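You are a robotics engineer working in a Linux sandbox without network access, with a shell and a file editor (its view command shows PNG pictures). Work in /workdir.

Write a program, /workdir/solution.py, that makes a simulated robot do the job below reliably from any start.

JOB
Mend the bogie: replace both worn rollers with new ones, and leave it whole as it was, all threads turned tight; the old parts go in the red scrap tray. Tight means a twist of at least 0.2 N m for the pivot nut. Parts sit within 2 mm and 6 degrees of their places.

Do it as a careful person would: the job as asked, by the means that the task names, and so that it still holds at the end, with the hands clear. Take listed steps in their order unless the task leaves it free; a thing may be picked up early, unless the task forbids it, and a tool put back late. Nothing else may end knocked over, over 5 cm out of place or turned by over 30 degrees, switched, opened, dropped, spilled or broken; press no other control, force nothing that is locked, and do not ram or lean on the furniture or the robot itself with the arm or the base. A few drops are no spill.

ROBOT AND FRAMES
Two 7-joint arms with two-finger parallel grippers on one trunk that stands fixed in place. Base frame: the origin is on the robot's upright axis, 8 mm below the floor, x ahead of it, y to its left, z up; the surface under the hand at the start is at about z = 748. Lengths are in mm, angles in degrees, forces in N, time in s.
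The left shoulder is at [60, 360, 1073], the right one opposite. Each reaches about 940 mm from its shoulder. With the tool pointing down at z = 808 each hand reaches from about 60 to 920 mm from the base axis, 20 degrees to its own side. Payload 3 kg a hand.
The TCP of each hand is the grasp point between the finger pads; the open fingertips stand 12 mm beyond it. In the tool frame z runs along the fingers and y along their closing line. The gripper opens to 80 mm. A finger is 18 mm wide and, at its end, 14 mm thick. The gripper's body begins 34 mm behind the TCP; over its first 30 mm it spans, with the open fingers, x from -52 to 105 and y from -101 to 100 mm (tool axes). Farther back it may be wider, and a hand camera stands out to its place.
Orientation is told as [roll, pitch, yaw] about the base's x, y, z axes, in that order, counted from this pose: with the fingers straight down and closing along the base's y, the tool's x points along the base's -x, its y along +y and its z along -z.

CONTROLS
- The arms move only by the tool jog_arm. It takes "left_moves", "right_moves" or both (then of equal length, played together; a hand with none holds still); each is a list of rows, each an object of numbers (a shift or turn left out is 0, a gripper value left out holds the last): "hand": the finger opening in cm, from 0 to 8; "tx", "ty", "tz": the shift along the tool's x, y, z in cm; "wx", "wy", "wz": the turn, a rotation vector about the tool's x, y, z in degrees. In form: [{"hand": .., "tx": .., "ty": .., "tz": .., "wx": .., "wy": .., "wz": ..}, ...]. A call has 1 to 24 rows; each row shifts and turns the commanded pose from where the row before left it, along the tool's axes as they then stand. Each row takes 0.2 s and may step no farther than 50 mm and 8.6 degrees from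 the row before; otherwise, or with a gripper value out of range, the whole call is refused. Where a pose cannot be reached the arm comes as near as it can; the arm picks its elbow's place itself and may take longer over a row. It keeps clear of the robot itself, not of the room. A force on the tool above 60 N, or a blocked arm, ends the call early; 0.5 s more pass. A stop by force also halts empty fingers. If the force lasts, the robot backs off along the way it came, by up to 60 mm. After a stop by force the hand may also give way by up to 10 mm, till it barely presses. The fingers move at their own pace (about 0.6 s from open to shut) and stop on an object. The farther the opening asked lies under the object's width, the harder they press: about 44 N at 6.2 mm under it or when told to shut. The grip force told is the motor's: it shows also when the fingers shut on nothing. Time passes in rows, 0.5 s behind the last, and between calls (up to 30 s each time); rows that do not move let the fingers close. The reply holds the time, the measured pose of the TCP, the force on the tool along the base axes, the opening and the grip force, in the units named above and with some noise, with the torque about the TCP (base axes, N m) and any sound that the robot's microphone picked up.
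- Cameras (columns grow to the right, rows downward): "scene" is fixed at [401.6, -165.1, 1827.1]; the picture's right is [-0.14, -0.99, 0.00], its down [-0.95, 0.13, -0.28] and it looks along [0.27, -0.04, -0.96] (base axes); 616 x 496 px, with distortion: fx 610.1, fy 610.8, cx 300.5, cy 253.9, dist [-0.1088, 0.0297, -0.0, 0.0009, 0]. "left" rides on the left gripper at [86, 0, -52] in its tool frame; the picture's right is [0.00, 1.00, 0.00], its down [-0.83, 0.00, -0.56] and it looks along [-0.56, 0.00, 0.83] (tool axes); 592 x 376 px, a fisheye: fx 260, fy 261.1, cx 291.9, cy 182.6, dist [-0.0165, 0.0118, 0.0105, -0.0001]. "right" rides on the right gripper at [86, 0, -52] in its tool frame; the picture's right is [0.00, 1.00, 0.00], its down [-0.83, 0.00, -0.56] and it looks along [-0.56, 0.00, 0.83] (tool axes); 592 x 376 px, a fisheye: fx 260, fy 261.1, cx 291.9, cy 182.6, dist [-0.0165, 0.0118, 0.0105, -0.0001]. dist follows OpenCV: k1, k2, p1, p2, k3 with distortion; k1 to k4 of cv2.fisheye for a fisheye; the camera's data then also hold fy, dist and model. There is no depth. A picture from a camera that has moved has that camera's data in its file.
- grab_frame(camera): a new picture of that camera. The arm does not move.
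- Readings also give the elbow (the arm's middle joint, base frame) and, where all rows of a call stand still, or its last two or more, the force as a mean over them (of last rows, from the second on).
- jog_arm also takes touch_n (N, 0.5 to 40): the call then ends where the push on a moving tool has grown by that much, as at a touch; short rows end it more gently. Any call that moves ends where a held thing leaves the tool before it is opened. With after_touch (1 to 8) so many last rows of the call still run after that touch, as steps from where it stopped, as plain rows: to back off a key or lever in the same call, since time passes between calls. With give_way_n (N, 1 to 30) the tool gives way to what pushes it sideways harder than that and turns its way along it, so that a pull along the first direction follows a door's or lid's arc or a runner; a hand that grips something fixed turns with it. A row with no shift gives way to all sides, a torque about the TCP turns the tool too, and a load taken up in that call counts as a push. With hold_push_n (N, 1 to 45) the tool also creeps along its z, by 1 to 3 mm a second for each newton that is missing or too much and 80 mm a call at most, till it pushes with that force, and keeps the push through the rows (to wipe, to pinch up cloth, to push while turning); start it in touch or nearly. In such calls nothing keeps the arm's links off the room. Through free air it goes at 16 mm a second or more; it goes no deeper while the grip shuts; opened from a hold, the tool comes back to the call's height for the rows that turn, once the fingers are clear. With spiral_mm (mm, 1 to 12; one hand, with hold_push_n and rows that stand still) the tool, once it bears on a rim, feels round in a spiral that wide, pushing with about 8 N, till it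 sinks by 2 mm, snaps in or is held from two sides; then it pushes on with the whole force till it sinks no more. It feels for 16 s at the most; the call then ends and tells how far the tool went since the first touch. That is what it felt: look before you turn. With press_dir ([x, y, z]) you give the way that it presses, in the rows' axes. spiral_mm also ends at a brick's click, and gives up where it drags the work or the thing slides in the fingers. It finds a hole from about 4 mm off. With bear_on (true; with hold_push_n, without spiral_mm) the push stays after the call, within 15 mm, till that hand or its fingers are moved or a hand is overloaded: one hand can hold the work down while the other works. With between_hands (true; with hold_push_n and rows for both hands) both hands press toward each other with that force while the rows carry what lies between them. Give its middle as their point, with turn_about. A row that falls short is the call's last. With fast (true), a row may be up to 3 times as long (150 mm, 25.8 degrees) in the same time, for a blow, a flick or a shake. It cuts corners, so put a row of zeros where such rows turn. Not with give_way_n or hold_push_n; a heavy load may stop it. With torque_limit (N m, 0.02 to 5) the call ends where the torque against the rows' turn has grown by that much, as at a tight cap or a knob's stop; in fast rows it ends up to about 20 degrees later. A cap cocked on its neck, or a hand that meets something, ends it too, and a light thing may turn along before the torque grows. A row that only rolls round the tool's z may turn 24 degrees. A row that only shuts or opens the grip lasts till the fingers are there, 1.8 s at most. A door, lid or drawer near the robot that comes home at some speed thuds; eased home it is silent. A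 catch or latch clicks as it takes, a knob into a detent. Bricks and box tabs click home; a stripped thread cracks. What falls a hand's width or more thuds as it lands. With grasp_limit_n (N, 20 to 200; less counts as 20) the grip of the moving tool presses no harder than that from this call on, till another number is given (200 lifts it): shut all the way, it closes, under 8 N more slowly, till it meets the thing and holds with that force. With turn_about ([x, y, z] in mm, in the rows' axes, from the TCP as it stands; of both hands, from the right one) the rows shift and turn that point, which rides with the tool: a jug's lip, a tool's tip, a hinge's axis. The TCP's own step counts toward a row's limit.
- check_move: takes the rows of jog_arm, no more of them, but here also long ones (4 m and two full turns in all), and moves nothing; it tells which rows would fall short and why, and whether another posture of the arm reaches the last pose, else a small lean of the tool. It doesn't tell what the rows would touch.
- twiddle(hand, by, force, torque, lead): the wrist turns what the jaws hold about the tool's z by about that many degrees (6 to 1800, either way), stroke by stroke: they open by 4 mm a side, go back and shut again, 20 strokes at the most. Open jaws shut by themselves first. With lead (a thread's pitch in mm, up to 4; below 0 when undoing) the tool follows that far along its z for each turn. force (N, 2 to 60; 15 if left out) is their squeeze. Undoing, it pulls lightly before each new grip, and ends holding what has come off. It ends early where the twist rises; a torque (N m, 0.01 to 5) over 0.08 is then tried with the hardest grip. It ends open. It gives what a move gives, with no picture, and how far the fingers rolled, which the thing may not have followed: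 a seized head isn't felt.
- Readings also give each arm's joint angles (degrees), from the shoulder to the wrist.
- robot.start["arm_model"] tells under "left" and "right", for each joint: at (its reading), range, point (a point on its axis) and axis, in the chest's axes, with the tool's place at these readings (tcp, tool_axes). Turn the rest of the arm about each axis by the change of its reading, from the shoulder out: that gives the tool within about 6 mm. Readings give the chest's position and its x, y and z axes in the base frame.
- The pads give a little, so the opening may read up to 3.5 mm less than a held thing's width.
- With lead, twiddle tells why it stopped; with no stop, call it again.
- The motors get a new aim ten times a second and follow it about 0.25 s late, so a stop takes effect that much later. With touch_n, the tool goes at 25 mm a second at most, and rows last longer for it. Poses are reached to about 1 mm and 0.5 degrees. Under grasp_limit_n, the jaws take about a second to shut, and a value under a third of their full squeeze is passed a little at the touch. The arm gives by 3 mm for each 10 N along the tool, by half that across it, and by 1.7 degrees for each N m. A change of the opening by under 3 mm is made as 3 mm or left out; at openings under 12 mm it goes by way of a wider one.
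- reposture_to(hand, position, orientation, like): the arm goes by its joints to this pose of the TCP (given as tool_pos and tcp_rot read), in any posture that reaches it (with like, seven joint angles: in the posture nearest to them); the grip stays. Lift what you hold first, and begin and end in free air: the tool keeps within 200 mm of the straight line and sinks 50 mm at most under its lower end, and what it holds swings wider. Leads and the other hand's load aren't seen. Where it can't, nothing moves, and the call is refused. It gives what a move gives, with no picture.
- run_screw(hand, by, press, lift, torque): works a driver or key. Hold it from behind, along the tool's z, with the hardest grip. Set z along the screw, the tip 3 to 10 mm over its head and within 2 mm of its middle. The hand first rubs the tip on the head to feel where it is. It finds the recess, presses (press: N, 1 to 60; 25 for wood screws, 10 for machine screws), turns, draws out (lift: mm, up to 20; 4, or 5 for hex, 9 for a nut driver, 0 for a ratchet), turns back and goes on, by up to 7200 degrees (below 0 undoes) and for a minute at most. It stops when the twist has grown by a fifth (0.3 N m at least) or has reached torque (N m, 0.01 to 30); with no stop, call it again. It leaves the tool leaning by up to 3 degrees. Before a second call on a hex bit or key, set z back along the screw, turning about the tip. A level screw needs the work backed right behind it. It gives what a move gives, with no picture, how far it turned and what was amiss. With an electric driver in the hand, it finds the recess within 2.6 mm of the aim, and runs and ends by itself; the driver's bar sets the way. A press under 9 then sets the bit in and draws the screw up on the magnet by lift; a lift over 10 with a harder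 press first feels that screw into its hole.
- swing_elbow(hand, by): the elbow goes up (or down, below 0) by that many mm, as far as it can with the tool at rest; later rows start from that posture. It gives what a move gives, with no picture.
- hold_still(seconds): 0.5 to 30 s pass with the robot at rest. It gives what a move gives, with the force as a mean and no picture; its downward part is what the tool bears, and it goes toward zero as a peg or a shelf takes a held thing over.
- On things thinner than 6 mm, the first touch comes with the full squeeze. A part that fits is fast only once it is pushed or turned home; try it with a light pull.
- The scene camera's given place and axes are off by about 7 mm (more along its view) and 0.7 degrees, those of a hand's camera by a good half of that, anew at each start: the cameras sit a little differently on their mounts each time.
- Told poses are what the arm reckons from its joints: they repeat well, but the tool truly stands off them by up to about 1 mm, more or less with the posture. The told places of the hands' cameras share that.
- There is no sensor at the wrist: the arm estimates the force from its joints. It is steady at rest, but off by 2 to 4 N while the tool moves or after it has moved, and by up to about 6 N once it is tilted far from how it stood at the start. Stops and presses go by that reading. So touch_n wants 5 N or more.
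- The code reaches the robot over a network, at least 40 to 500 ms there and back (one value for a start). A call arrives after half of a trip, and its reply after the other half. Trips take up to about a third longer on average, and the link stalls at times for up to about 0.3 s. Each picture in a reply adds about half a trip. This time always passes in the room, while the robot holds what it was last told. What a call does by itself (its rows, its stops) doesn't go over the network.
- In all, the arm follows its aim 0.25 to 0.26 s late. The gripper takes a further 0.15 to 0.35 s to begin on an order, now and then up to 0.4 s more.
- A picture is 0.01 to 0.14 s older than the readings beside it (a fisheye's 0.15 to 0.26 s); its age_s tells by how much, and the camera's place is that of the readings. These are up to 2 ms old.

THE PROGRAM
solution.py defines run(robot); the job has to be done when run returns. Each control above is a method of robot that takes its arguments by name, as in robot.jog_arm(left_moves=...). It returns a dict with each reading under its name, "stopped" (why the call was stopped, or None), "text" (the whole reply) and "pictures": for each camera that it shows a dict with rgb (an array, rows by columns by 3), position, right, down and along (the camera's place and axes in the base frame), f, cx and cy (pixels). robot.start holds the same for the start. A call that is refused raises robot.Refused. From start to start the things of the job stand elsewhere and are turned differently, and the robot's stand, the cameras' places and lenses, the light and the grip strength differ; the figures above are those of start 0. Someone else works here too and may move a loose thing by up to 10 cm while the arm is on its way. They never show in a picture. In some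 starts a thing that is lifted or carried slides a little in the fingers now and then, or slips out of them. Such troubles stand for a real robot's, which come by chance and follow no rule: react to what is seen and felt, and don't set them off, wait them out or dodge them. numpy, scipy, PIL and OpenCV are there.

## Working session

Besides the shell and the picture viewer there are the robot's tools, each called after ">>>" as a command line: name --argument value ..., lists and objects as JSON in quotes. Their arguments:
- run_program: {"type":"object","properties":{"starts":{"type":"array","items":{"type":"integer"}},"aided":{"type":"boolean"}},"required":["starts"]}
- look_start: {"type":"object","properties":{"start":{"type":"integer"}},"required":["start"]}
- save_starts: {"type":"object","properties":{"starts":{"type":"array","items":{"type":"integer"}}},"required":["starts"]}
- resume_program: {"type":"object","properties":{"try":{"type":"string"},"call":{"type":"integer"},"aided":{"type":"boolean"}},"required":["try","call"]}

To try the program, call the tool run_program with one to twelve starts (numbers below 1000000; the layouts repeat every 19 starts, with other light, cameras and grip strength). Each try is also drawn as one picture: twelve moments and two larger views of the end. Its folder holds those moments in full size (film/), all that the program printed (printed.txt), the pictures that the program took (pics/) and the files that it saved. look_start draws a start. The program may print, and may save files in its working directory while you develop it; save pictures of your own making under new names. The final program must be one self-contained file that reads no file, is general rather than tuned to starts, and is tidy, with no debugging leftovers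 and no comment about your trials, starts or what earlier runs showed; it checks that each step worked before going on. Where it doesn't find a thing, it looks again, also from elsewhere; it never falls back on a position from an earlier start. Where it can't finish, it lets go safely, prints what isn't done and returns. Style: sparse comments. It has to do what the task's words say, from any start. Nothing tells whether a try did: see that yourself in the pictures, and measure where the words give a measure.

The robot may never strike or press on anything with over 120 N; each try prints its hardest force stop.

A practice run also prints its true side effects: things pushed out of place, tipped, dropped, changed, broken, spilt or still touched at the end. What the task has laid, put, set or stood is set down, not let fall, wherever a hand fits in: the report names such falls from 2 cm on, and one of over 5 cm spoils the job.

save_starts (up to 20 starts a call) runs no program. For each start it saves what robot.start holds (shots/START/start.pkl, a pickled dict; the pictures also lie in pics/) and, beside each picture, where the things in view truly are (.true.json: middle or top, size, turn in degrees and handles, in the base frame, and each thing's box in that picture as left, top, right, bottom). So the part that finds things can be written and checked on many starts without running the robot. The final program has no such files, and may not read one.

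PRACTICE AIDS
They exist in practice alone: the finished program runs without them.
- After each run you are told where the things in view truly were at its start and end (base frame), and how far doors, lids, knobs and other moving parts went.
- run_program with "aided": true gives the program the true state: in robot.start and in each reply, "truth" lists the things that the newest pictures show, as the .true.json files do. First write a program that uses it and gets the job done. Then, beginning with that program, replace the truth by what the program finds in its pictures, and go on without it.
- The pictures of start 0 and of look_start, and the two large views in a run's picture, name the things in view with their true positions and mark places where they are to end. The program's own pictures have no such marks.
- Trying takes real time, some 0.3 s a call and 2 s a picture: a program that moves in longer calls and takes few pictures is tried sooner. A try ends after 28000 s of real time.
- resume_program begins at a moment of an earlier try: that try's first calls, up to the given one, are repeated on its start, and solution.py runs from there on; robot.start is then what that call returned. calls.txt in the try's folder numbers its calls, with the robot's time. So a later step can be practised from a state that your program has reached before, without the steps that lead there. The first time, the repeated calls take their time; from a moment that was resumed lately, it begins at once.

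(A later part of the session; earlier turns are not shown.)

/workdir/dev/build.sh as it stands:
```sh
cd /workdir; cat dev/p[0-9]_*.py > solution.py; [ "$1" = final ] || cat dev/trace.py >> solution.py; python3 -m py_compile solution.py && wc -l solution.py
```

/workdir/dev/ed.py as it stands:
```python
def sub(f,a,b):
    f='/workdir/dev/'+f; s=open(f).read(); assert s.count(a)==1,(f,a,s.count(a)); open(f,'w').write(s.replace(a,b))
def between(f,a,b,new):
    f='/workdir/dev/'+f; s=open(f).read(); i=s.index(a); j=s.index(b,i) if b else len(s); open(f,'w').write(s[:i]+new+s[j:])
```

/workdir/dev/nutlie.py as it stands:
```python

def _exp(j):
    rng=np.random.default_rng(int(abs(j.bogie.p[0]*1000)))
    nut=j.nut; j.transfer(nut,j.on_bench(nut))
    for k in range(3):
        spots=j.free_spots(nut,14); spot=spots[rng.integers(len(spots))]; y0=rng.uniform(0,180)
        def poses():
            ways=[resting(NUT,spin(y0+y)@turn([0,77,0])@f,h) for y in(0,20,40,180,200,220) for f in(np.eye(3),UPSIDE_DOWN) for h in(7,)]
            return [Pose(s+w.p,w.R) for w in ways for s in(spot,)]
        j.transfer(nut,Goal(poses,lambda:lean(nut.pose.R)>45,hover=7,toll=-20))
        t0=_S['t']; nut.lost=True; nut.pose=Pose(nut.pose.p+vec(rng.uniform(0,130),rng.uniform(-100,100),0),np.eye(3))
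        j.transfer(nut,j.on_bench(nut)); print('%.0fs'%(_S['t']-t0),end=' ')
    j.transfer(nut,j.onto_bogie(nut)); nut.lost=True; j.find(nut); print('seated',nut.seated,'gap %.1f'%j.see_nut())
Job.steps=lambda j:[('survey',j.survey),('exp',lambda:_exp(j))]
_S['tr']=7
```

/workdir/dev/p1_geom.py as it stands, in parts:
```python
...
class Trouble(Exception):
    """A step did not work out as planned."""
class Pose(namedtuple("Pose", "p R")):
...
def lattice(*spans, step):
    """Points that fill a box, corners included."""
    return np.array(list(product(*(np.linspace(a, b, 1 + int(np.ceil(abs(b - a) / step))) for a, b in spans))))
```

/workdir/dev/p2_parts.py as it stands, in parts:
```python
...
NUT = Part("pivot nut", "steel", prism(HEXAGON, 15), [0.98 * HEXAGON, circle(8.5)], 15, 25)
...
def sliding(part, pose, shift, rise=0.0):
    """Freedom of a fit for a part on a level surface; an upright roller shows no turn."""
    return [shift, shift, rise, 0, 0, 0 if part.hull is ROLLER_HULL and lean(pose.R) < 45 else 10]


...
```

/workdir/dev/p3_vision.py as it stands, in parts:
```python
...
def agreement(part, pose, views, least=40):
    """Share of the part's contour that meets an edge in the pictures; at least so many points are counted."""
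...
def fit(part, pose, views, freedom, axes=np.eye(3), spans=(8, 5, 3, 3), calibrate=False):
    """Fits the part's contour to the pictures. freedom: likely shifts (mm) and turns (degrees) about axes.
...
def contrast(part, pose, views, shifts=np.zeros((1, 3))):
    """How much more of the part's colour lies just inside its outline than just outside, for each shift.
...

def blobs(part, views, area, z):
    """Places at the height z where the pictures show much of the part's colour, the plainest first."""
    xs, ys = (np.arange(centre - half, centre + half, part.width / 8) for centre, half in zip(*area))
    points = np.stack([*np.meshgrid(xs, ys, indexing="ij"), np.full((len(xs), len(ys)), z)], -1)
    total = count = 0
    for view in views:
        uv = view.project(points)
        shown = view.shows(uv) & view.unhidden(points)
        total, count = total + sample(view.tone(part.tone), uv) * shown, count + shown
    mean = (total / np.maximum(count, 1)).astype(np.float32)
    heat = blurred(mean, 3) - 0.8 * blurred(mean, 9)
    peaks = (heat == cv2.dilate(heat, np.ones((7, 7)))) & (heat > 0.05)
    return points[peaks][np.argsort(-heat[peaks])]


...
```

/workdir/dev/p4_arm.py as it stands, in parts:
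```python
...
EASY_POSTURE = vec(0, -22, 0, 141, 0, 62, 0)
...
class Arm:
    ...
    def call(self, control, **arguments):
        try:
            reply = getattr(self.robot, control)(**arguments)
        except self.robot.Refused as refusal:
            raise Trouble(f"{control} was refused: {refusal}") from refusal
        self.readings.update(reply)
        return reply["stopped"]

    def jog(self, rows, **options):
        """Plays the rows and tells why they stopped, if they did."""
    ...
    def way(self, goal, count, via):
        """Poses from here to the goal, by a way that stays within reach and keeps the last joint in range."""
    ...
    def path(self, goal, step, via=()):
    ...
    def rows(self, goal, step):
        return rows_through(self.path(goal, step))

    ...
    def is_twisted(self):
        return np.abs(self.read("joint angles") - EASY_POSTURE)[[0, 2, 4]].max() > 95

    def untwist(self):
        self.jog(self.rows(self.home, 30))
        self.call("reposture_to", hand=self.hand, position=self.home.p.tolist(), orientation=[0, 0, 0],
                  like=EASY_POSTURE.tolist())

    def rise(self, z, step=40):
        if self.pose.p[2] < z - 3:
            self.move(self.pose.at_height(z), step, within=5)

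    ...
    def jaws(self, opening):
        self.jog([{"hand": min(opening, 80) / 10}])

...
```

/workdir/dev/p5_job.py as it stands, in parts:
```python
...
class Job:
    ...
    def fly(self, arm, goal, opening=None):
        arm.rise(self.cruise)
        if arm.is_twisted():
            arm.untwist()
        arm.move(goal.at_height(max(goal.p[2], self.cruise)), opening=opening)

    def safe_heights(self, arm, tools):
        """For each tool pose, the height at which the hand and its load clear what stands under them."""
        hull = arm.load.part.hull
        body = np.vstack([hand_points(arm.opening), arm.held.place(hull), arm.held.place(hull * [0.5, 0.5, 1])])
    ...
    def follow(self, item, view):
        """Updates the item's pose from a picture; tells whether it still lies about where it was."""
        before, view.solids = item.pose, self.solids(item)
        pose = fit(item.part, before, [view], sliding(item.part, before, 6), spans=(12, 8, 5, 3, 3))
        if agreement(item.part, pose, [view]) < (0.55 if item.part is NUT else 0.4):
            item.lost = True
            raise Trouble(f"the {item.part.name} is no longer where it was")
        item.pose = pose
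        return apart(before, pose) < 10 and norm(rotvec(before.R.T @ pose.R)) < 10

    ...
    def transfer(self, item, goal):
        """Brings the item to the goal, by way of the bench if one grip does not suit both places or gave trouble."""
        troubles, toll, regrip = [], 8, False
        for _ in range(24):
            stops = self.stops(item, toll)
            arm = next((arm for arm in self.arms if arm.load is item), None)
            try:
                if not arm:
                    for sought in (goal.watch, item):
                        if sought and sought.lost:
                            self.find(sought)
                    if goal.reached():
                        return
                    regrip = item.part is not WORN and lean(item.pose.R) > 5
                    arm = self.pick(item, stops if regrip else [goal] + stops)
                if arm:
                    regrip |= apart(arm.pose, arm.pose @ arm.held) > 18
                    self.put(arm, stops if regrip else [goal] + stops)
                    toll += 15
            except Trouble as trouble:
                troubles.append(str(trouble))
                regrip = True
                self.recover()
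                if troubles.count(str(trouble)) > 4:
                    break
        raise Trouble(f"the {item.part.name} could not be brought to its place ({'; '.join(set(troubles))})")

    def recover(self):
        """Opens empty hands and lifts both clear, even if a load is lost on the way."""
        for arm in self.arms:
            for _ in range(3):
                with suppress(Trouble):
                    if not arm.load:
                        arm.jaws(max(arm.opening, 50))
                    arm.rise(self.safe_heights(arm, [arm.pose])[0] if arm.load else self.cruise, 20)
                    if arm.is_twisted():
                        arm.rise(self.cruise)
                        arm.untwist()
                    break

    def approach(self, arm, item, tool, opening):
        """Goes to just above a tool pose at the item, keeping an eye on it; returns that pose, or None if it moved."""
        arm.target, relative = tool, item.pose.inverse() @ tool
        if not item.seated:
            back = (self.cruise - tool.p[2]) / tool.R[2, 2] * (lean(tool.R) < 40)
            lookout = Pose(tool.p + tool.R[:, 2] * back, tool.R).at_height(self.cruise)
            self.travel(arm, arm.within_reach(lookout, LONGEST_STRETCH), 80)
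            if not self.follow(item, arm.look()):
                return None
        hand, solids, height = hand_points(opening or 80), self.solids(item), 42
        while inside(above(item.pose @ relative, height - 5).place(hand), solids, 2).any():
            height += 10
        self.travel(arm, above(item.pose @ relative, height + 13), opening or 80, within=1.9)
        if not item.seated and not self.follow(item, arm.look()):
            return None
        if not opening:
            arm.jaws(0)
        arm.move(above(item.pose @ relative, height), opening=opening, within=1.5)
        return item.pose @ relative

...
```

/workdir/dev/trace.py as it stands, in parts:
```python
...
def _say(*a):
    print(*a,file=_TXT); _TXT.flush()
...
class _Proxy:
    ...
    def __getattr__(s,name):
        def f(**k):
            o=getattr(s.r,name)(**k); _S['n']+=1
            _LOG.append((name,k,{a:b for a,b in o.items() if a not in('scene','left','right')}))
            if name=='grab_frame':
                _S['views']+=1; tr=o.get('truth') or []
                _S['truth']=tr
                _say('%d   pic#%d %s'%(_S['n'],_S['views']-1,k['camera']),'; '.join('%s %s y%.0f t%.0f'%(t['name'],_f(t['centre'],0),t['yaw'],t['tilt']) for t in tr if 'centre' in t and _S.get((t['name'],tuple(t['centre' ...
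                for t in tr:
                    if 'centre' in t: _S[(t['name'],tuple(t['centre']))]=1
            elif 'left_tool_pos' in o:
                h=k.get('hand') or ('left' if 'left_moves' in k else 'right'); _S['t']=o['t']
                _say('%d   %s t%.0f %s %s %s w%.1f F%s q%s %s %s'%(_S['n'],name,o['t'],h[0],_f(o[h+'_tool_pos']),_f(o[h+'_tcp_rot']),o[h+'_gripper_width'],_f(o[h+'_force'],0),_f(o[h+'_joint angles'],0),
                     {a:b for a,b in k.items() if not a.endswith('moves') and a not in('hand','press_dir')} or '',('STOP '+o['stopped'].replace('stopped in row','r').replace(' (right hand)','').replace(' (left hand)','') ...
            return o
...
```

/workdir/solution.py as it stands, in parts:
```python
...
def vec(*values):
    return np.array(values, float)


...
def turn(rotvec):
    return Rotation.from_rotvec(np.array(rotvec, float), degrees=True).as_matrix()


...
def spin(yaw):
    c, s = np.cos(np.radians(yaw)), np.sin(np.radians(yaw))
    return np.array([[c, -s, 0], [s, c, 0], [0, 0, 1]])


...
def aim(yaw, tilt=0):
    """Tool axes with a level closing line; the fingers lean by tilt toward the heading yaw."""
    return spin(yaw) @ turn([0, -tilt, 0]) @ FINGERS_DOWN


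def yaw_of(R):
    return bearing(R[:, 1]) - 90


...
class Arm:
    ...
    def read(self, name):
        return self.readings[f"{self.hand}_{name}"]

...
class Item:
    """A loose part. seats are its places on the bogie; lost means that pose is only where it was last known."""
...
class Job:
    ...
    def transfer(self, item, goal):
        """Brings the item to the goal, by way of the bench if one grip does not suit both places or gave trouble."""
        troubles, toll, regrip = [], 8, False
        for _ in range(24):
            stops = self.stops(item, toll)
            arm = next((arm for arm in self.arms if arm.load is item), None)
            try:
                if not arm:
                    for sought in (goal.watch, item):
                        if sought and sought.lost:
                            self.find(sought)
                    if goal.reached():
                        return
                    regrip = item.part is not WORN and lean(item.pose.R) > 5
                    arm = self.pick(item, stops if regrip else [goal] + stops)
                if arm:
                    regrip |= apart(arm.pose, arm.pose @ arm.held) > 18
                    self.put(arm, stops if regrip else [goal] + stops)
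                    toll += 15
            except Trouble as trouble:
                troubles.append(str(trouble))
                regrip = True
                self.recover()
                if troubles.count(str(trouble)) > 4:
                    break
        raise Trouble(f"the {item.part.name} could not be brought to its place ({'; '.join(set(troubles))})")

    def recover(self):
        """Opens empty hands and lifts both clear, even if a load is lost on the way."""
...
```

View /workdir/v/a.png

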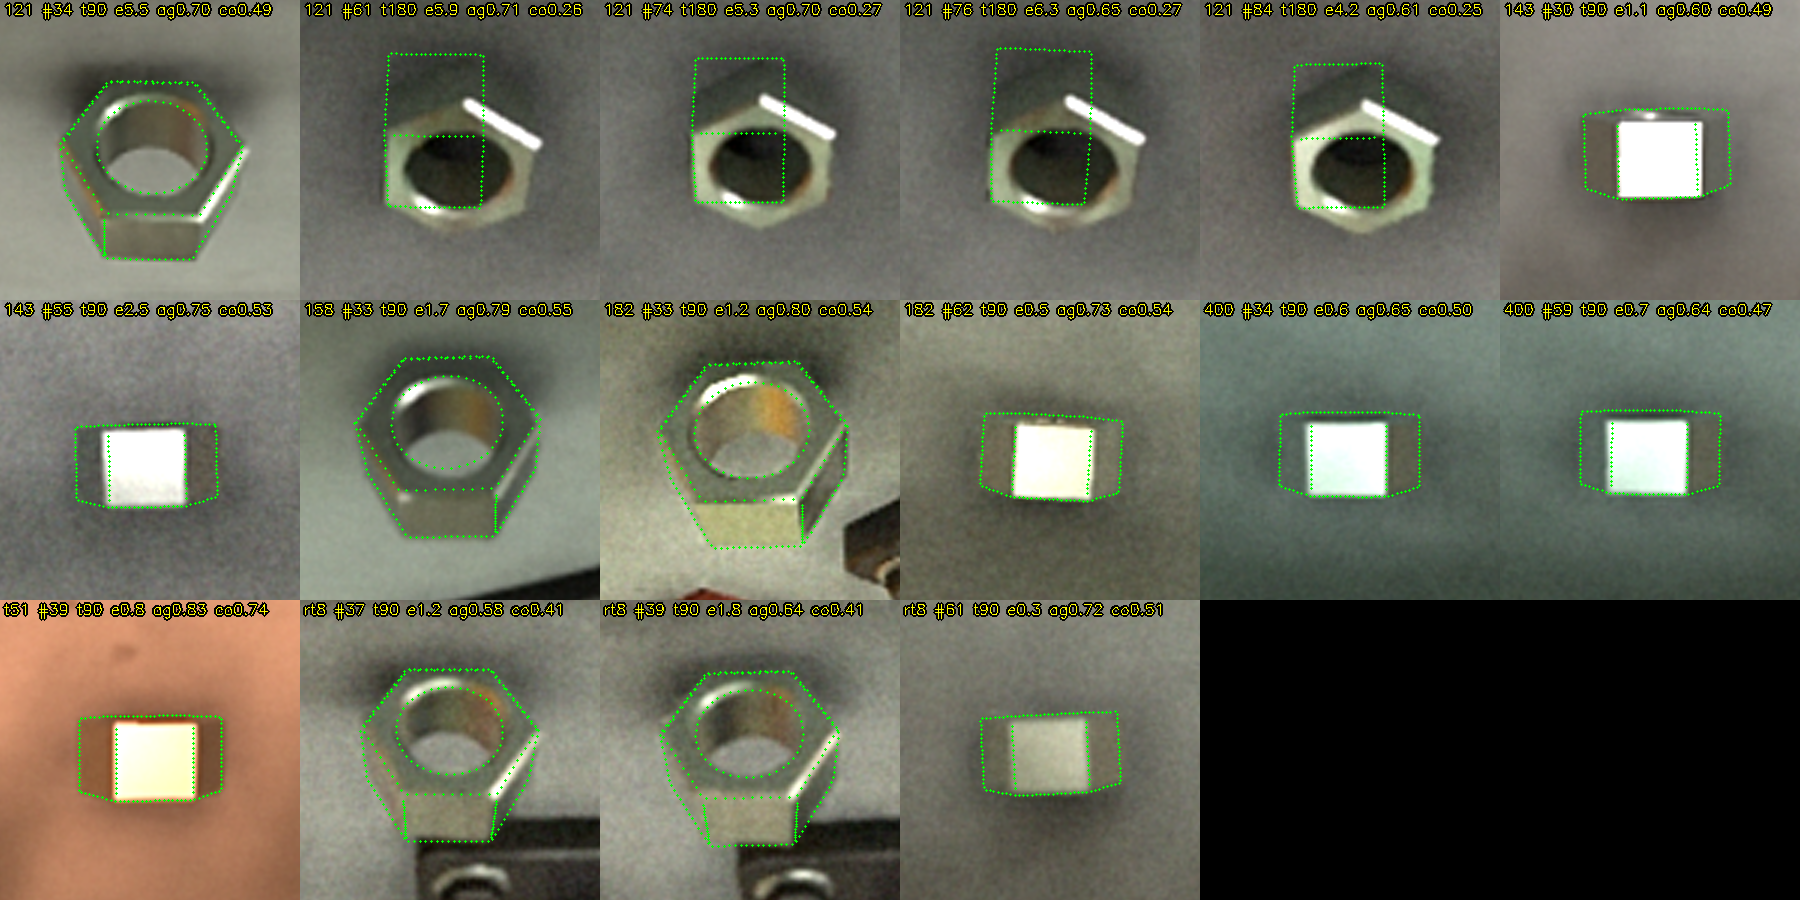

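```bash
cd /workdir; mkdir -p dev/bak7; cp dev/p[0-9]_*.py dev/bak7/; cat > dev/t.py <<'E'
import sys; sys.path.insert(0,'dev')
from ed import *
sub('dev/p3_vision.py','''def blobs(part, views, area, z):''','''def refind(part, pose, view):
    """The part's pose, if the picture shows it close to the given one."""
    if part is not NUT:
        pose = fit(part, pose, [view], sliding(part, pose, 6), spans=(12, 8, 5, 3, 3))
        return pose if agreement(part, pose, [view]) > 0.4 else None
    shifts = lattice((-6, 6), (-6, 6), (0, 0), step=0.6)
    pose = Pose(pose.p + shifts[contrast(part, pose, [view], shifts).argmax()], pose.R)
    pose = fit(part, pose, [view], sliding(part, pose, 6), spans=(3, 3, 3))
    return pose if contrast(part, pose, [view])[0] > 0.33 else None


def blobs(part, views, area, z):''')
sub('dev/p5_job.py','''        pose = fit(item.part, before, [view], sliding(item.part, before, 6), spans=(12, 8, 5, 3, 3))
        if agreement(item.part, pose, [view]) < (0.55 if item.part is NUT else 0.4):
''','''        pose = refind(item.part, before, view)
        if not pose:
''')
sub('dev/p5_job.py','''        if not item.seated:
            back = (self.cruise''','''        if not item.seated and item is not self.nut:
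            back = (self.cruise''')
sub('dev/p5_job.py','''                        arm.untwist()
                    break
''','''                        arm.untwist()
                    break
            else:
                with suppress(Trouble):
                    arm.untwist()
''')
sub('dev/p5_job.py','''"""Opens empty hands and lifts both clear, even if a load is lost on the way."""''','''"""Opens empty hands and lifts both clear, even if a load is lost on the way or an arm is at its limits."""''')
sub('dev/p4_arm.py','''        self.jog(self.rows(self.home, 30))
        self.call("reposture_to", hand=self.hand, position=self.home.p.tolist(), orientation=[0, 0, 0],
                  like=EASY_POSTURE.tolist())
''','''        if not self.jog(self.rows(self.home, 30)):
            self.call("reposture_to", hand=self.hand, position=self.home.p.tolist(), orientation=[0, 0, 0],
                      like=EASY_POSTURE.tolist())
''')
sub('dev/p5_job.py','''        raise Trouble(f"the {item.part.name} could not be brought to its place ({'; '.join(set(troubles))})")''','''        raise Trouble("; ".join([f"the {item.part.name} could not be brought to its place", *set(troubles)]))''')
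E
python3 dev/t.py; cat dev/ed.py; sed -n 1,103p dev/p1_geom.py; sed -n 60,118p dev/p2_parts.py
```

```text
def sub(f,a,b):
    f='/workdir/dev/'+f; s=open(f).read(); assert s.count(a)==1,(f,a,s.count(a)); open(f,'w').write(s.replace(a,b))
def between(f,a,b,new):
    f='/workdir/dev/'+f; s=open(f).read(); i=s.index(a); j=s.index(b,i) if b else len(s); open(f,'w').write(s[:i]+new+s[j:])
"""Mends the bogie: nut and side plate off, worn rollers into the tray, new rollers on, plate and nut back."""
from collections import namedtuple
from contextlib import suppress
from itertools import product, takewhile

import cv2
import numpy as np
from scipy import ndimage
from scipy.spatial.transform import Rotation

UP = np.array([0.0, 0.0, 1.0])
FINGERS_DOWN = np.diag([-1.0, 1.0, -1.0])


class Trouble(Exception):
    """A step did not work out as planned."""


class Pose(namedtuple("Pose", "p R")):
    def __matmul__(self, other):
        return Pose(self.p + self.R @ other.p, self.R @ other.R)

    def inverse(self):
        return Pose(-self.R.T @ self.p, self.R.T)

    def place(self, points):
        return points @ self.R.T + self.p

    def raised(self, dz):
        return Pose(self.p + UP * dz, self.R)

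    def at_height(self, z):
        return self.raised(z - self.p[2])


def vec(*values):
    return np.array(values, float)


def norm(v):
    return float(np.linalg.norm(v))


def apart(a, b):
    """Level distance between two poses."""
    return norm((a.p - b.p)[:2])


def wrap(angle, period=360):
    return (angle + period / 2) % period - period / 2


def turn(rotvec):
    return Rotation.from_rotvec(np.array(rotvec, float), degrees=True).as_matrix()


def rotvec(R):
    return Rotation.from_matrix(R).as_rotvec(degrees=True)


def spin(yaw):
    c, s = np.cos(np.radians(yaw)), np.sin(np.radians(yaw))
    return np.array([[c, -s, 0], [s, c, 0], [0, 0, 1]])


def bearing(v):
    return float(np.degrees(np.arctan2(v[1], v[0])))


def lean(R):
    """Angle between the z axis and the upright, whichever end is up."""
    return float(np.degrees(np.arccos(min(1.0, abs(R[2, 2])))))


def aim(yaw, tilt=0):
    """Tool axes with a level closing line; the fingers lean by tilt toward the heading yaw."""
    return spin(yaw) @ turn([0, -tilt, 0]) @ FINGERS_DOWN


def yaw_of(R):
    return bearing(R[:, 1]) - 90


def circle(radius, x=0.0, count=48):
    a = np.arange(count) * 2 * np.pi / count
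    return np.column_stack([x + radius * np.cos(a), radius * np.sin(a), np.zeros(count)])


def prism(outline, height):
    return np.vstack([outline + UP * height / 2, outline - UP * height / 2])


def along(line, gauge, shares):
    """Points of a line at these shares of its length, as measured on the line gauge."""
    length = np.append(0, np.cumsum(np.linalg.norm(np.diff(gauge, axis=0), axis=1)))
    return np.column_stack([np.interp(shares * length[-1], length, column) for column in line.T])


def lattice(*spans, step):
    """Points that fill a box, corners included."""
    return np.array(list(product(*(np.linspace(a, b, 1 + int(np.ceil(abs(b - a) / step))) for a, b in spans))))




def sliding(part, pose, shift, rise=0.0):
    """Freedom of a fit for a part on a level surface; an upright roller shows no turn."""
    return [shift, shift, rise, 0, 0, 0 if part.hull is ROLLER_HULL and lean(pose.R) < 45 else 10]


def finger_boxes(opening):
    inner = opening / 2
    boxes = [((-10, 10), (inner, inner + 15), (-7, FINGERTIP)), ((-10, 10), (inner + 7, inner + 22), (-20, -7)),
             ((-11, 11), (inner + 8, inner + 28), (-34, -20))]
    return [(x, (side * y[0], side * y[1]), z) for x, y, z in boxes for side in (-1, 1)]


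def solid(pose, top, radius, half=(0, 0), offset=(0, 0)):
    """An upright block with round corners, as a row of numbers."""
    yaw = bearing(pose.R[:, 0])
    x, y, _ = pose.p + spin(yaw) @ vec(*offset, 0)
    return [x, y, np.cos(np.radians(yaw)), np.sin(np.radians(yaw)), *half, radius, top]


def gaps(points, solids):
    """Level distance of each point from each solid."""
    x, y, c, s, half_x, half_y, radius, _ = np.array(solids).T
    dx, dy = points[:, :1] - x, points[:, 1:2] - y
    return np.hypot(np.maximum(np.abs(c * dx + s * dy) - half_x, 0),
                    np.maximum(np.abs(c * dy - s * dx) - half_y, 0)) - radius


def inside(points, solids, margin=0):
    solids = np.array(solids)
    return np.concatenate([np.any((gaps(batch, solids) < margin) & (batch[:, 2:] < solids[:, -1] - 1), 1)
                           for batch in np.array_split(points, 1 + len(points) // 2000)])


def solids_of(part, pose):
    top = pose.place(part.hull)[:, 2].max()
    if part is TRAY:
        walls = [solid(pose, top, 2, TRAY_HALF * axis, (TRAY_HALF - 2) * axis[::-1] * side)
                 for axis in np.eye(2) for side in (-1, 1)]
        return walls + [solid(pose, top - part.height + TRAY_FLOOR, 0, TRAY_HALF)]
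    if part is PLATE:
        radius = 5 + 16 * np.hypot(*pose.R[:2, 1])
        return [solid(pose, top, radius, (max(0, 65 * np.hypot(*pose.R[:2, 0]) - radius), 0))]
    if lean(pose.R) < 30:
        return [solid(pose, top, size_of(part))]
    return [solid(Pose(pose.p, spin(bearing(pose.R[:, 2]))), top, 0, (part.height / 2, size_of(part)))]


def frame_solids(bogie):
    """The fixed parts of the bogie, whose pose lies on the bench under the stud."""
    z = bogie.p[2]
    pins = [solid(bogie, z + PLATE_TOP, 9, offset=(side * PIN_OFFSET, 0)) for side in (-1, 1)]
    bolts = [solid(bogie, z + 13, 8, offset=corner) for corner in product((-63, 63), (-44, 44))]
    stud = [solid(bogie, z + STUD_TOP, 9), solid(bogie, z + PLATE_TOP - PLATE.height, 11)]
    beam, block = solid(bogie, z + ROLLER_SEAT - 1, 20, (PIN_OFFSET - 2, 0)), solid(bogie, z + 26, 0, (35, 40))
    return [*pins, *bolts, *stud, beam, block, solid(bogie, z + 7, 0, (75, 57))]

Traceback (most recent call last):
  File "/workdir/dev/t.py", line 3, in <module>
    sub('dev/p3_vision.py','''def blobs(part, views, area, z):''','''def refind(part, pose, view):
    ~~~^^^^^^^^^^^^^^^^^^^^^^^^^^^^^^^^^^^^^^^^^^^^^^^^^^^^^^^^^^^^^^^^^^^^^^^^^^^^^^^^^^^^^^^^^^^
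  File "/workdir/dev/ed.py", line 2, in sub
    f='/workdir/dev/'+f; s=open(f).read(); assert s.count(a)==1,(f,a,s.count(a)); open(f,'w').write(s.replace(a,b))
                           ~~~~^^^
FileNotFoundError: [Errno 2] No such file or directory: '/workdir/dev/dev/p3_vision.py'
```

```bash
cd /workdir; sed -i "s#sub('dev/#sub('#" dev/t.py; python3 dev/t.py && sh dev/build.sh && cat dev/nutlie.py >> solution.py; sed -i 's/for _ in range(24):/for _ in range(10):/' solution.py; python3 -m py_compile solution.py
```

```text
1644 solution.py
```

>>> run_program --starts '[51,182,8,3]' --aided true

```text
start 51: the program ran to its end; ended at 431 s after 200 calls; force stops 0; side effects: none; picture: runs/042_start51/film.png
truly, at the start (base frame, mm): side plate middle [768.0, -119.0, 839.0], turned -97.0 degrees; new roller middle [866.0, -32.0, 765.0], turned -17.0 degrees; new roller middle [710.0, 183.0, 765.0], turned -158.0 degrees; pivot nut middle [768.0, -119.0, 854.0], turned 64.0 degrees; worn roller middle [773.0, -71.0, 803.0], turned -97.0 degrees; worn roller middle [762.0, -167.0, 803.0], turned -97.0 degrees; red scrap tray top [757.0, -339.0, 739.0], turned -97.0 degrees
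truly, at the end (base frame, mm): side plate middle [768.0, -119.0, 839.0], turned -97.0 degrees; new roller middle [866.0, -32.0, 765.0], turned -17.0 degrees; new roller middle [710.0, 183.0, 765.0], turned -158.0 degrees; pivot nut middle [627.0, -39.0, 742.0], turned -62.0 degrees; worn roller middle [773.0, -71.0, 803.0], turned -97.0 degrees; worn roller middle [762.0, -167.0, 803.0], turned -97.0 degrees; red scrap tray top [757.0, -339.0, 739.0], turned -97.0 degrees; red steel tray middle [757.0, -339.0, 753.0], turned -97.0 degrees
t425 TROUBLE transfer the pivot nut could not be brought to its place
Stopped because the pivot nut could not be brought to its place. Not done: exp.

start 182: the program ran to its end; ended at 893 s after 345 calls; force stops 0; side effects: none; picture: runs/042_start182/film.png
truly, at the start (base frame, mm): side plate middle [760.0, -116.0, 839.0], turned -94.0 degrees; new roller middle [651.0, -13.0, 765.0], turned -66.0 degrees; new roller middle [764.0, 181.0, 765.0], turned 65.0 degrees; pivot nut middle [760.0, -116.0, 854.0], turned -16.0 degrees; worn roller middle [764.0, -68.0, 803.0], turned -94.0 degrees; worn roller middle [756.0, -164.0, 803.0], turned -94.0 degrees; red scrap tray top [758.0, -337.0, 739.0], turned -94.0 degrees
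truly, at the end (base frame, mm): side plate middle [760.0, -116.0, 839.0], turned -94.0 degrees; new roller middle [651.0, -13.0, 765.0], turned -66.0 degrees; new roller middle [764.0, 181.0, 765.0], turned 65.0 degrees; pivot nut middle [760.0, -116.0, 863.0], turned -36.0 degrees; worn roller middle [764.0, -68.0, 803.0], turned -94.0 degrees; worn roller middle [756.0, -164.0, 803.0], turned -94.0 degrees; red scrap tray top [758.0, -337.0, 739.0], turned -94.0 degrees; red steel tray middle [758.0, -337.0, 753.0], turned -94.0 degrees
t279 TROUBLE put the right arm falls short
109s 100s 104s seated True gap 11.8
The bogie is mended.

start 8: the program ran to its end; ended at 399 s after 199 calls; force stops 0; side effects: none; picture: runs/042_start8/film.png
truly, at the start (base frame, mm): side plate middle [769.0, -121.0, 853.0], turned -93.0 degrees; new roller middle [827.0, 204.0, 779.0], turned 91.0 degrees; new roller middle [615.0, -39.0, 779.0], turned -13.0 degrees; pivot nut middle [769.0, -121.0, 869.0], turned -168.0 degrees; worn roller middle [771.0, -73.0, 817.0], turned -93.0 degrees; worn roller middle [766.0, -169.0, 817.0], turned -93.0 degrees; red scrap tray top [773.0, -341.0, 753.0], turned -93.0 degrees; red steel tray middle [773.0, -341.0, 767.0], turned -93.0 degrees
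truly, at the end (base frame, mm): side plate middle [769.0, -121.0, 853.0], turned -93.0 degrees; new roller middle [827.0, 204.0, 779.0], turned 91.0 degrees; new roller middle [615.0, -39.0, 779.0], turned -13.0 degrees; pivot nut middle [610.0, -281.0, 756.0], turned -151.0 degrees; worn roller middle [771.0, -73.0, 817.0], turned -93.0 degrees; worn roller middle [766.0, -169.0, 817.0], turned -93.0 degrees; red scrap tray top [773.0, -341.0, 753.0], turned -93.0 degrees; red steel tray middle [773.0, -341.0, 767.0], turned -93.0 degrees
t395 TROUBLE transfer the pivot nut could not be brought to its place
Stopped because the pivot nut could not be brought to its place. Not done: exp.

start 3: the program ran to its end; ended at 1012 s after 436 calls; force stops 0; side effects: none; picture: runs/042_start3/film.png
truly, at the start (base frame, mm): side plate middle [778.0, 70.0, 841.0], turned -84.0 degrees; new roller middle [620.0, 100.0, 767.0], turned 15.0 degrees; new roller middle [671.0, 338.0, 767.0], turned 16.0 degrees; pivot nut middle [778.0, 70.0, 854.0], turned -84.0 degrees; worn roller middle [773.0, 118.0, 805.0], turned -84.0 degrees; worn roller middle [782.0, 22.0, 805.0], turned -84.0 degrees; red scrap tray top [814.0, -147.0, 741.0], turned -84.0 degrees; red steel tray middle [814.0, -147.0, 755.0], turned -84.0 degrees
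truly, at the end (base frame, mm): side plate middle [778.0, 70.0, 841.0], turned -84.0 degrees; new roller middle [620.0, 100.0, 767.0], turned 15.0 degrees; new roller middle [671.0, 338.0, 767.0], turned 16.0 degrees; pivot nut middle [637.0, -29.0, 745.0], turned 28.0 degrees; worn roller middle [773.0, 118.0, 805.0], turned -84.0 degrees; worn roller middle [782.0, 22.0, 805.0], turned -84.0 degrees; red scrap tray top [814.0, -147.0, 741.0], turned -84.0 degrees
101s t615 TROUBLE pick the jaws did not close on the pivot nut
99s t1006 TROUBLE transfer the pivot nut could not be brought to its place
Stopped because the pivot nut could not be brought to its place. Not done: exp.
```

```bash
cd /workdir; grep -B6 -A14 "TROUBLE in put" runs/042_start182/trace.txt | grep -v "pic#" | cut -c1-170; sh dev/build.sh; cat >> solution.py <<'E'


def _exp(j):
    j.bench=735; j.bogie=Pose(vec(765,-118,735),spin(85)); j.map=type('M',(),{'room':lambda s,p:np.full(len(p),99.)})()
    a=j.arms[1]
    if a.opening<30:
        a.load=Item(NUT,a.pose); a.held=Pose(vec(7,0,11),turn([0,-150,0])); a.span=a.opening
    j.recover()
    print([(x.pose.p,x.read('joint angles'),x.opening) for x in j.arms]); a.load=None
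Job.steps=lambda j:[('exp',lambda:_exp(j))]
E
```

```text
81   jog_arm t276 r [647.1 -102.3 862.7] [-0.5 46.9 -159.5] w24.2 F[-1 3 1] q[50 39 -33 128 -22 -33 -144]  
-- check_grip held [8.0 0.5 12.4] [0.0 -149.9 0.6] | [660.9 -97.5 860.1] y-160.2 l77.0 ag0.78 co0.58 ERR [-0.1 -0.5 0.1] dy21.8 tilt77
83   jog_arm t278 r [647.8 -102.4 838.4] [-0.3 46.7 -159.4] w24.2 F[-2 3 3] q[31 38 -8 128 -0 -33 -173]  
84   jog_arm t278 r [648.7 -102.1 835.1] [0.0 46.3 -159.1] w24.2 F[-2 3 3] q[32 39 -8 128 -0 -32 -173]  
85   jog_arm t279 r [648.9 -101.4 831.0] [0.0 46.3 -159.2] w24.2 F[-3 3 2] q[32 40 -8 127 -0 -33 -173]  
!! TROUBLE in put : the right arm falls short
>> recover 
86   jog_arm t280 l [481.2 399.8 1081.3] [-0.1 0.4 -0.1] w79.9 F[-0 1 0] q[-10 -22 4 140 2 62 -7]  
87   jog_arm t282 r [649.2 -101.3 860.1] [0.0 46.3 -159.2] w24.2 F[-3 2 1] q[32 35 -9 129 -1 -30 -173]  
>> put 
-- check_grip held [8.0 0.3 12.2] [0.0 -149.9 0.6] | [662.7 -96.4 857.5] y-158.8 l76.4 ag0.82 co0.58 ERR [-0.3 -0.4 0.5] dy23.2 tilt76
89   jog_arm t287 r [599.9 -236.1 770.0] [-0.4 -30.3 90.3] w24.2 F[-3 0 -2] q[31 36 -23 120 72 46 -140]  
-- check_grip held [8.2 0.4 12.3] [0.0 -149.9 0.6] | [599.6 -236.9 755.2] y90.2 l0.2 ag0.86 co0.60 ERR [-0.4 -0.9 1.2] dy0.2 tilt0
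91   jog_arm t290 r [600.2 -235.9 757.1] [-0.4 -30.3 90.3] w24.2 F[-2 -1 -1] q[30 38 -22 119 73 45 -141] {'touch_n': 7} STOP r 6: touch
92   jog_arm t291 r [600.2 -235.9 757.1] [-0.4 -30.3 89.8] w50.4 F[-2 -1 -1] q[30 38 -22 119 74 45 -140]  
93   jog_arm t293 r [600.1 -235.9 782.2] [-0.4 -30.3 89.8] w50.4 F[-2 -0 -2] q[31 34 -23 121 71 46 -138]  
94   jog_arm t294 r [600.1 -236.2 822.0] [-0.4 -30.3 89.8] w50.4 F[-3 -1 -2] q[32 29 -25 123 66 46 -134]  
1644 solution.py
```

>>> resume_program --try "041_start51" --call 194 --aided true

```text
start 51: the program ran to its end; ended at 562 s after 20 calls; force stops 0; side effects: none; picture: runs/043_start51/film.png
truly, at the start (base frame, mm): side plate middle [768.0, -119.0, 839.0], turned -97.0 degrees; new roller middle [866.0, -32.0, 765.0], turned -17.0 degrees; new roller middle [710.0, 183.0, 765.0], turned -158.0 degrees; pivot nut middle [768.0, -119.0, 854.0], turned 64.0 degrees; worn roller middle [773.0, -71.0, 803.0], turned -97.0 degrees; worn roller middle [762.0, -167.0, 803.0], turned -97.0 degrees; red scrap tray top [757.0, -339.0, 739.0], turned -97.0 degrees
truly, at the end (base frame, mm): side plate middle [768.0, -119.0, 839.0], turned -97.0 degrees; new roller middle [866.0, -32.0, 765.0], turned -17.0 degrees; new roller middle [710.0, 183.0, 765.0], turned -158.0 degrees; pivot nut middle [513.0, -343.0, 742.0], turned 102.0 degrees; worn roller middle [773.0, -71.0, 803.0], turned -97.0 degrees; worn roller middle [762.0, -167.0, 803.0], turned -97.0 degrees; red scrap tray top [757.0, -339.0, 739.0], turned -97.0 degrees; red steel tray middle [757.0, -339.0, 753.0], turned -97.0 degrees
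[(array([ 479.5,  400. , 1079.4]), [12.2, -23.3, -16.4, 140.7, -7.1, 61.9, 0.5], 80.0), (array([ 578.8, -375.1,  912.4]), [-58.7, 40.9, 47.9, 108.6, -162.7, -32.6, -97.4], 24.1)]
The bogie is mended.
The right arm could not withdraw: the right arm falls short.
```

>>> resume_program --try "041_start182" --call 279 --aided true

```text
start 182: the program ran to its end; ended at 752 s after 33 calls; force stops 0; side effects: none; picture: runs/044_start182/film.png
truly, at the start (base frame, mm): side plate middle [760.0, -116.0, 839.0], turned -94.0 degrees; new roller middle [651.0, -13.0, 765.0], turned -66.0 degrees; new roller middle [764.0, 181.0, 765.0], turned 65.0 degrees; pivot nut middle [760.0, -116.0, 854.0], turned -16.0 degrees; worn roller middle [764.0, -68.0, 803.0], turned -94.0 degrees; worn roller middle [756.0, -164.0, 803.0], turned -94.0 degrees; red scrap tray top [758.0, -337.0, 739.0], turned -94.0 degrees
truly, at the end (base frame, mm): side plate middle [760.0, -116.0, 839.0], turned -94.0 degrees; new roller middle [651.0, -13.0, 765.0], turned -65.0 degrees; new roller middle [764.0, 181.0, 765.0], turned 65.0 degrees; pivot nut middle [594.0, -177.0, 748.0], turned -49.0 degrees; worn roller middle [764.0, -68.0, 803.0], turned -94.0 degrees; worn roller middle [756.0, -164.0, 803.0], turned -94.0 degrees; red scrap tray top [758.0, -337.0, 739.0], turned -94.0 degrees; red steel tray middle [758.0, -337.0, 753.0], turned -94.0 degrees
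[(array([ 590.8, -183.3,  894.9]), [37.9, 60.9, 32.6, 61.7, -74.5, 86.6, -58.9], 50.4), (array([ 478.3, -400.2, 1078.7]), [-12.4, -22.6, 6.4, 141.0, 2.9, 61.5, -7.9], 79.7)]
The bogie is mended.
The left arm could not withdraw: the left arm falls short.
```

```bash
cd /workdir; cut -c1-200 runs/043_start51/trace.txt; cut -c1-200 runs/044_start182/trace.txt | head -22;  cat runs/043_start51/calls.txt | tail -22 | cut -c1-200
```

```text
>> recover 
1   jog_arm t539 l [479.9 399.8 1079.3] [-0.1 0.0 0.1] w80.0 F[-2 1 -1] q[12 -23 -16 141 -7 62 0]  
2   jog_arm t540 r [588.7 -384.6 805.1] [0.4 38.7 -116.3] w24.1 F[0 -0 -2] q[-49 55 36 98 -162 -33 -105]  
3   jog_arm t542 r [587.1 -382.9 821.3] [0.9 38.9 -116.5] w24.1 F[-0 2 0] q[-51 53 38 100 -163 -33 -104]  
4   jog_arm t543 r [585.9 -381.5 839.5] [1.7 38.7 -116.5] w24.1 F[0 1 -1] q[-51 50 39 102 -162 -33 -103]  
5   jog_arm t544 r [585.9 -381.2 852.5] [1.9 38.7 -116.5] w24.1 F[0 3 -1] q[-53 49 41 103 -164 -33 -100]  
6   jog_arm t545 r [584.4 -379.6 869.6] [2.6 38.8 -116.7] w24.1 F[1 2 -2] q[-54 46 42 104 -163 -33 -100]  
7   jog_arm t546 r [582.8 -378.3 879.5] [3.2 39.0 -116.2] w24.1 F[2 2 -1] q[-55 45 43 106 -162 -33 -100]  
8   jog_arm t547 r [582.2 -376.8 896.4] [4.1 38.7 -116.2] w24.1 F[2 2 -2] q[-57 43 46 107 -164 -33 -97]  
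9   jog_arm t548 r [580.5 -376.0 904.7] [4.7 38.9 -116.3] w24.1 F[-0 2 -2] q[-58 42 47 108 -163 -33 -97]  
10   jog_arm t549 r [580.8 -375.1 911.3] [4.7 38.9 -116.3] w24.1 F[0 1 -3] q[-58 41 47 108 -163 -33 -97]  
11   jog_arm t550 r [578.8 -375.1 912.4] [5.3 39.1 -116.0] w24.1 F[1 2 -1] q[-59 41 48 109 -163 -33 -97]  
>> withdraw 
12   jog_arm t551 r [577.9 -373.8 921.7] [5.8 39.4 -115.6] w24.1 F[1 1 -2] q[-60 40 49 109 -162 -33 -98]  
13   jog_arm t552 r [578.0 -373.4 928.0] [6.1 38.9 -116.0] w24.1 F[1 1 -0] q[-59 38 49 110 -162 -33 -97]  
14   jog_arm t553 r [577.2 -373.5 930.1] [6.1 38.9 -116.0] w24.1 F[1 1 -2] q[-60 38 49 110 -161 -33 -97]  
>> recover 
15   jog_arm t554 l [479.6 400.1 1079.3] [-0.1 0.0 0.1] w80.0 F[-0 0 -2] q[12 -23 -16 141 -7 62 0]  
16   jog_arm t555 r [577.2 -373.3 930.0] [6.1 38.9 -116.0] w50.1 F[2 0 -1] q[-60 38 49 110 -161 -33 -97]   SOUND [('heard', 'thud')]
17   jog_arm t556 r [577.1 -373.0 934.4] [6.7 39.1 -115.6] w50.1 F[2 2 -1] q[-62 38 52 110 -164 -33 -95]  
18   jog_arm t557 r [577.1 -373.0 934.3] [6.6 39.1 -115.6] w50.1 F[2 2 -1] q[-62 38 52 110 -164 -33 -95]  
19   reposture_to t562 r [479.4 -400.3 1080.4] [0.1 0.1 0.1] w50.1 F[1 2 0] q[-2 -22 -3 140 -1 62 -5] {'position': [480.0, -400.0, 1080.0], 'orientation': [0, 0, 0], 'like': [0.0, -22.0, 0.0, 141.0, 0
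>> recover 
1   jog_arm t720 l [590.3 -183.8 895.0] [-0.1 46.8 -140.0] w50.4 F[1 0 2] q[38 61 33 62 -75 86 -59]  
2   jog_arm t721 l [590.2 -183.9 895.0] [-0.1 46.8 -140.0] w50.4 F[1 0 2] q[38 61 33 62 -75 86 -59]  
3   jog_arm t722 l [590.2 -183.9 895.0] [-0.1 46.8 -140.0] w50.4 F[1 0 2] q[38 61 33 62 -75 86 -59]  
4   jog_arm t723 l [590.3 -183.8 895.0] [-0.1 46.8 -140.0] w50.4 F[1 0 2] q[38 61 33 62 -75 86 -59]  
5   jog_arm t724 l [590.2 -183.9 895.0] [-0.1 46.8 -140.0] w50.4 F[1 0 2] q[38 61 33 62 -75 86 -59]  
6   jog_arm t725 l [590.2 -183.9 895.0] [-0.1 46.8 -140.0] w50.4 F[1 0 2] q[38 61 33 62 -75 86 -59]  
7   jog_arm t726 l [590.3 -183.8 895.0] [-0.1 46.8 -140.0] w50.4 F[1 0 2] q[38 61 33 62 -75 86 -59]  
8   jog_arm t727 l [590.2 -183.9 895.0] [-0.1 46.8 -140.0] w50.4 F[1 0 2] q[38 61 33 62 -75 86 -59]  
9   jog_arm t728 l [590.3 -183.8 895.0] [-0.1 46.8 -140.0] w50.4 F[1 0 2] q[38 61 33 62 -75 86 -59]  
10   jog_arm t729 l [590.3 -183.8 895.0] [-0.1 46.8 -140.0] w50.4 F[1 0 2] q[38 61 33 62 -75 86 -59]  
11   jog_arm t730 l [590.2 -183.9 895.0] [-0.1 46.8 -140.0] w50.4 F[1 0 2] q[38 61 33 62 -75 86 -59]  
12   jog_arm t730 l [590.3 -183.8 895.0] [-0.1 46.8 -140.0] w50.4 F[1 0 2] q[38 61 33 62 -75 86 -59]  
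13   jog_arm t732 l [590.8 -183.3 894.7] [-0.1 46.7 -139.5] w50.4 F[1 0 2] q[38 61 33 62 -74 87 -59]  
14   jog_arm t733 r [478.3 -400.2 1078.7] [0.1 0.0 -0.1] w79.7 F[-3 -1 1] q[-12 -23 6 141 3 62 -8]  
>> withdraw 
15   jog_arm t734 l [590.8 -183.3 894.9] [-0.1 46.8 -139.5] w50.4 F[1 0 2] q[38 61 33 62 -74 87 -59]  
16   jog_arm t734 l [590.8 -183.3 894.9] [-0.1 46.8 -139.5] w50.4 F[1 0 2] q[38 61 33 62 -74 87 -59]  
17   jog_arm t736 l [590.8 -183.3 894.9] [-0.1 46.8 -139.5] w50.4 F[1 0 2] q[38 61 33 62 -74 87 -59]  
>> recover 
18   jog_arm t736 l [590.8 -183.3 894.9] [-0.1 46.8 -139.5] w50.4 F[1 0 2] q[38 61 33 62 -74 87 -59]  
19   jog_arm t737 l [590.8 -183.3 894.9] [-0.1 46.8 -139.5] w50.4 F[1 0 2] q[38 61 33 62 -74 87 -59]  
192 527.5 s grab_frame
193 533.2 s jog_arm
194 538.4 s jog_arm
195 539.4 s jog_arm
196 540.5 s jog_arm
197 541.6 s jog_arm
198 542.6 s jog_arm
199 543.7 s jog_arm
200 544.6 s jog_arm
201 545.7 s jog_arm
202 546.8 s jog_arm
203 547.8 s jog_arm
204 548.7 s jog_arm
205 549.7 s jog_arm
206 550.9 s jog_arm
207 551.9 s jog_arm
208 552.9 s jog_arm
209 553.8 s jog_arm
210 555.2 s jog_arm
211 556.3 s jog_arm
212 557.3 s jog_arm
213 562.0 s reposture_to
```

```bash
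cd /workdir; python3 - <<'E'
s=open('dev/trace.py').read()
s=s.replace("            o=getattr(s.r,name)(**k); _S['n']+=1\n","            try: o=getattr(s.r,name)(**k)\n            except s.Refused as e: _say('REFUSED',name,e); print('REFUSED',name,str(e)[:300]); raise\n            _S['n']+=1\n")
open('dev/trace.py','w').write(s)
E
cat > dev/stuck.py <<'E'


def _exp(j):
    j.bench=735; j.bogie=Pose(vec(765,-118,735),spin(85)); j.map=type('M',(),{'room':lambda s,p:np.full(len(p),99.)})()
    a=j.arms[1]
    if a.opening<30:
        a.load=Item(NUT,a.pose); a.held=Pose(vec(7,0,11),turn([0,-150,0])); a.span=a.opening
    j.recover()
    print([(x.pose.p,x.read('joint angles'),x.opening) for x in j.arms]); print([v for k,v in a.readings.items() if 'out of reach' in k])
Job.steps=lambda j:[('exp',lambda:_exp(j))]
Job.withdraw=lambda j:0
E
sh dev/build.sh; cat dev/stuck.py >> solution.py
```

```text
1646 solution.py
```

>>> resume_program --try "041_start51" --call 194 --aided true

```text
start 51: the program ran to its end; ended at 549 s after 12 calls; force stops 0; side effects: lr nut is still touched; picture: runs/045_start51/film.png
truly, at the start (base frame, mm): side plate middle [768.0, -119.0, 839.0], turned -97.0 degrees; new roller middle [866.0, -32.0, 765.0], turned -17.0 degrees; new roller middle [710.0, 183.0, 765.0], turned -158.0 degrees; pivot nut middle [768.0, -119.0, 854.0], turned 64.0 degrees; worn roller middle [773.0, -71.0, 803.0], turned -97.0 degrees; worn roller middle [762.0, -167.0, 803.0], turned -97.0 degrees; red scrap tray top [757.0, -339.0, 739.0], turned -97.0 degrees
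truly, at the end (base frame, mm): side plate middle [768.0, -119.0, 839.0], turned -97.0 degrees; new roller middle [866.0, -32.0, 765.0], turned -17.0 degrees; new roller middle [710.0, 183.0, 765.0], turned -158.0 degrees; pivot nut middle [586.0, -365.0, 905.0], turned -41.0 degrees; worn roller middle [773.0, -71.0, 803.0], turned -97.0 degrees; worn roller middle [762.0, -167.0, 803.0], turned -97.0 degrees; red scrap tray top [757.0, -339.0, 739.0], turned -97.0 degrees; red steel tray middle [757.0, -339.0, 753.0], turned -97.0 degrees; hand cleaner tin middle [849.0, -672.0, 776.0], turned -118.0 degrees
REFUSED reposture_to it found no way there; nothing moved
[(array([ 479.8,  400.1, 1079.3]), [12.2, -23.3, -16.4, 140.7, -7.1, 61.9, 0.5], 80.0), (array([ 579.9, -375.8,  911.3]), [-58.4, 41.3, 47.9, 107.9, -163.6, -33.0, -96.7], 24.1)]
['row 1 (row 1: joint 5, 6 at its end (1 is at the shoulder); short by 9.0 mm and 6.0 degrees)']
The bogie is mended.
```

>>> resume_program --try "041_start182" --call 279 --aided true

```text
start 182: the program ran to its end; ended at 733 s after 15 calls; force stops 0; side effects: none; picture: runs/046_start182/film.png
truly, at the start (base frame, mm): side plate middle [760.0, -116.0, 839.0], turned -94.0 degrees; new roller middle [651.0, -13.0, 765.0], turned -66.0 degrees; new roller middle [764.0, 181.0, 765.0], turned 65.0 degrees; pivot nut middle [760.0, -116.0, 854.0], turned -16.0 degrees; worn roller middle [764.0, -68.0, 803.0], turned -94.0 degrees; worn roller middle [756.0, -164.0, 803.0], turned -94.0 degrees; red scrap tray top [758.0, -337.0, 739.0], turned -94.0 degrees
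truly, at the end (base frame, mm): side plate middle [760.0, -116.0, 839.0], turned -94.0 degrees; new roller middle [651.0, -13.0, 765.0], turned -65.0 degrees; new roller middle [764.0, 181.0, 765.0], turned 65.0 degrees; pivot nut middle [594.0, -177.0, 748.0], turned -49.0 degrees; worn roller middle [764.0, -68.0, 803.0], turned -94.0 degrees; worn roller middle [756.0, -164.0, 803.0], turned -94.0 degrees; red scrap tray top [758.0, -337.0, 739.0], turned -94.0 degrees; red steel tray middle [758.0, -337.0, 753.0], turned -94.0 degrees; wheel leaflet middle [1031.0, -220.0, 867.0], turned -85.0 degrees
REFUSED reposture_to it found no way there; nothing moved
[(array([ 590.8, -183.3,  894.9]), [37.9, 60.9, 32.6, 61.7, -74.5, 86.6, -58.9], 50.4), (array([ 478.3, -400.2, 1078.7]), [-12.4, -22.6, 6.4, 141.0, 2.9, 61.5, -7.9], 79.7)]
['row 1 (row 1: the arm would meet the other arm; short by 26.0 mm and 6.0 degrees)']
The bogie is mended.
```

```bash
cd /workdir; cat > dev/t.py <<'E'
import sys; sys.path.insert(0,'dev')
from ed import *
between('p5_job.py','    def recover(self):','    def approach(','''    def recover(self):
        """Opens empty hands and lifts both clear; a hand that does not get up at once is first set upright."""
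        for arm in self.arms:
            for attempt in range(3):
                with suppress(Trouble):
                    if not arm.load:
                        arm.jaws(max(arm.opening, 50))
                    if attempt:
                        arm.jog(arm.rows(Pose(arm.pose.p, aim(yaw_of(arm.pose.R))), 20))
                    arm.rise(self.safe_heights(arm, [arm.pose])[0] if arm.load else self.cruise, 20)
                    if arm.is_twisted():
                        arm.rise(self.cruise)
                        arm.untwist()
                    break

''')
sub('p4_arm.py','''        if not self.jog(self.rows(self.home, 30)):
            self.call("reposture_to", hand=self.hand, position=self.home.p.tolist(), orientation=[0, 0, 0],
                      like=EASY_POSTURE.tolist())
''','''        self.jog(self.rows(self.home, 30))
        self.call("reposture_to", hand=self.hand, position=self.home.p.tolist(), orientation=[0, 0, 0],
                  like=EASY_POSTURE.tolist())
''')
E
python3 dev/t.py; sh dev/build.sh; cat dev/stuck.py >> solution.py
```

```text
1645 solution.py
```

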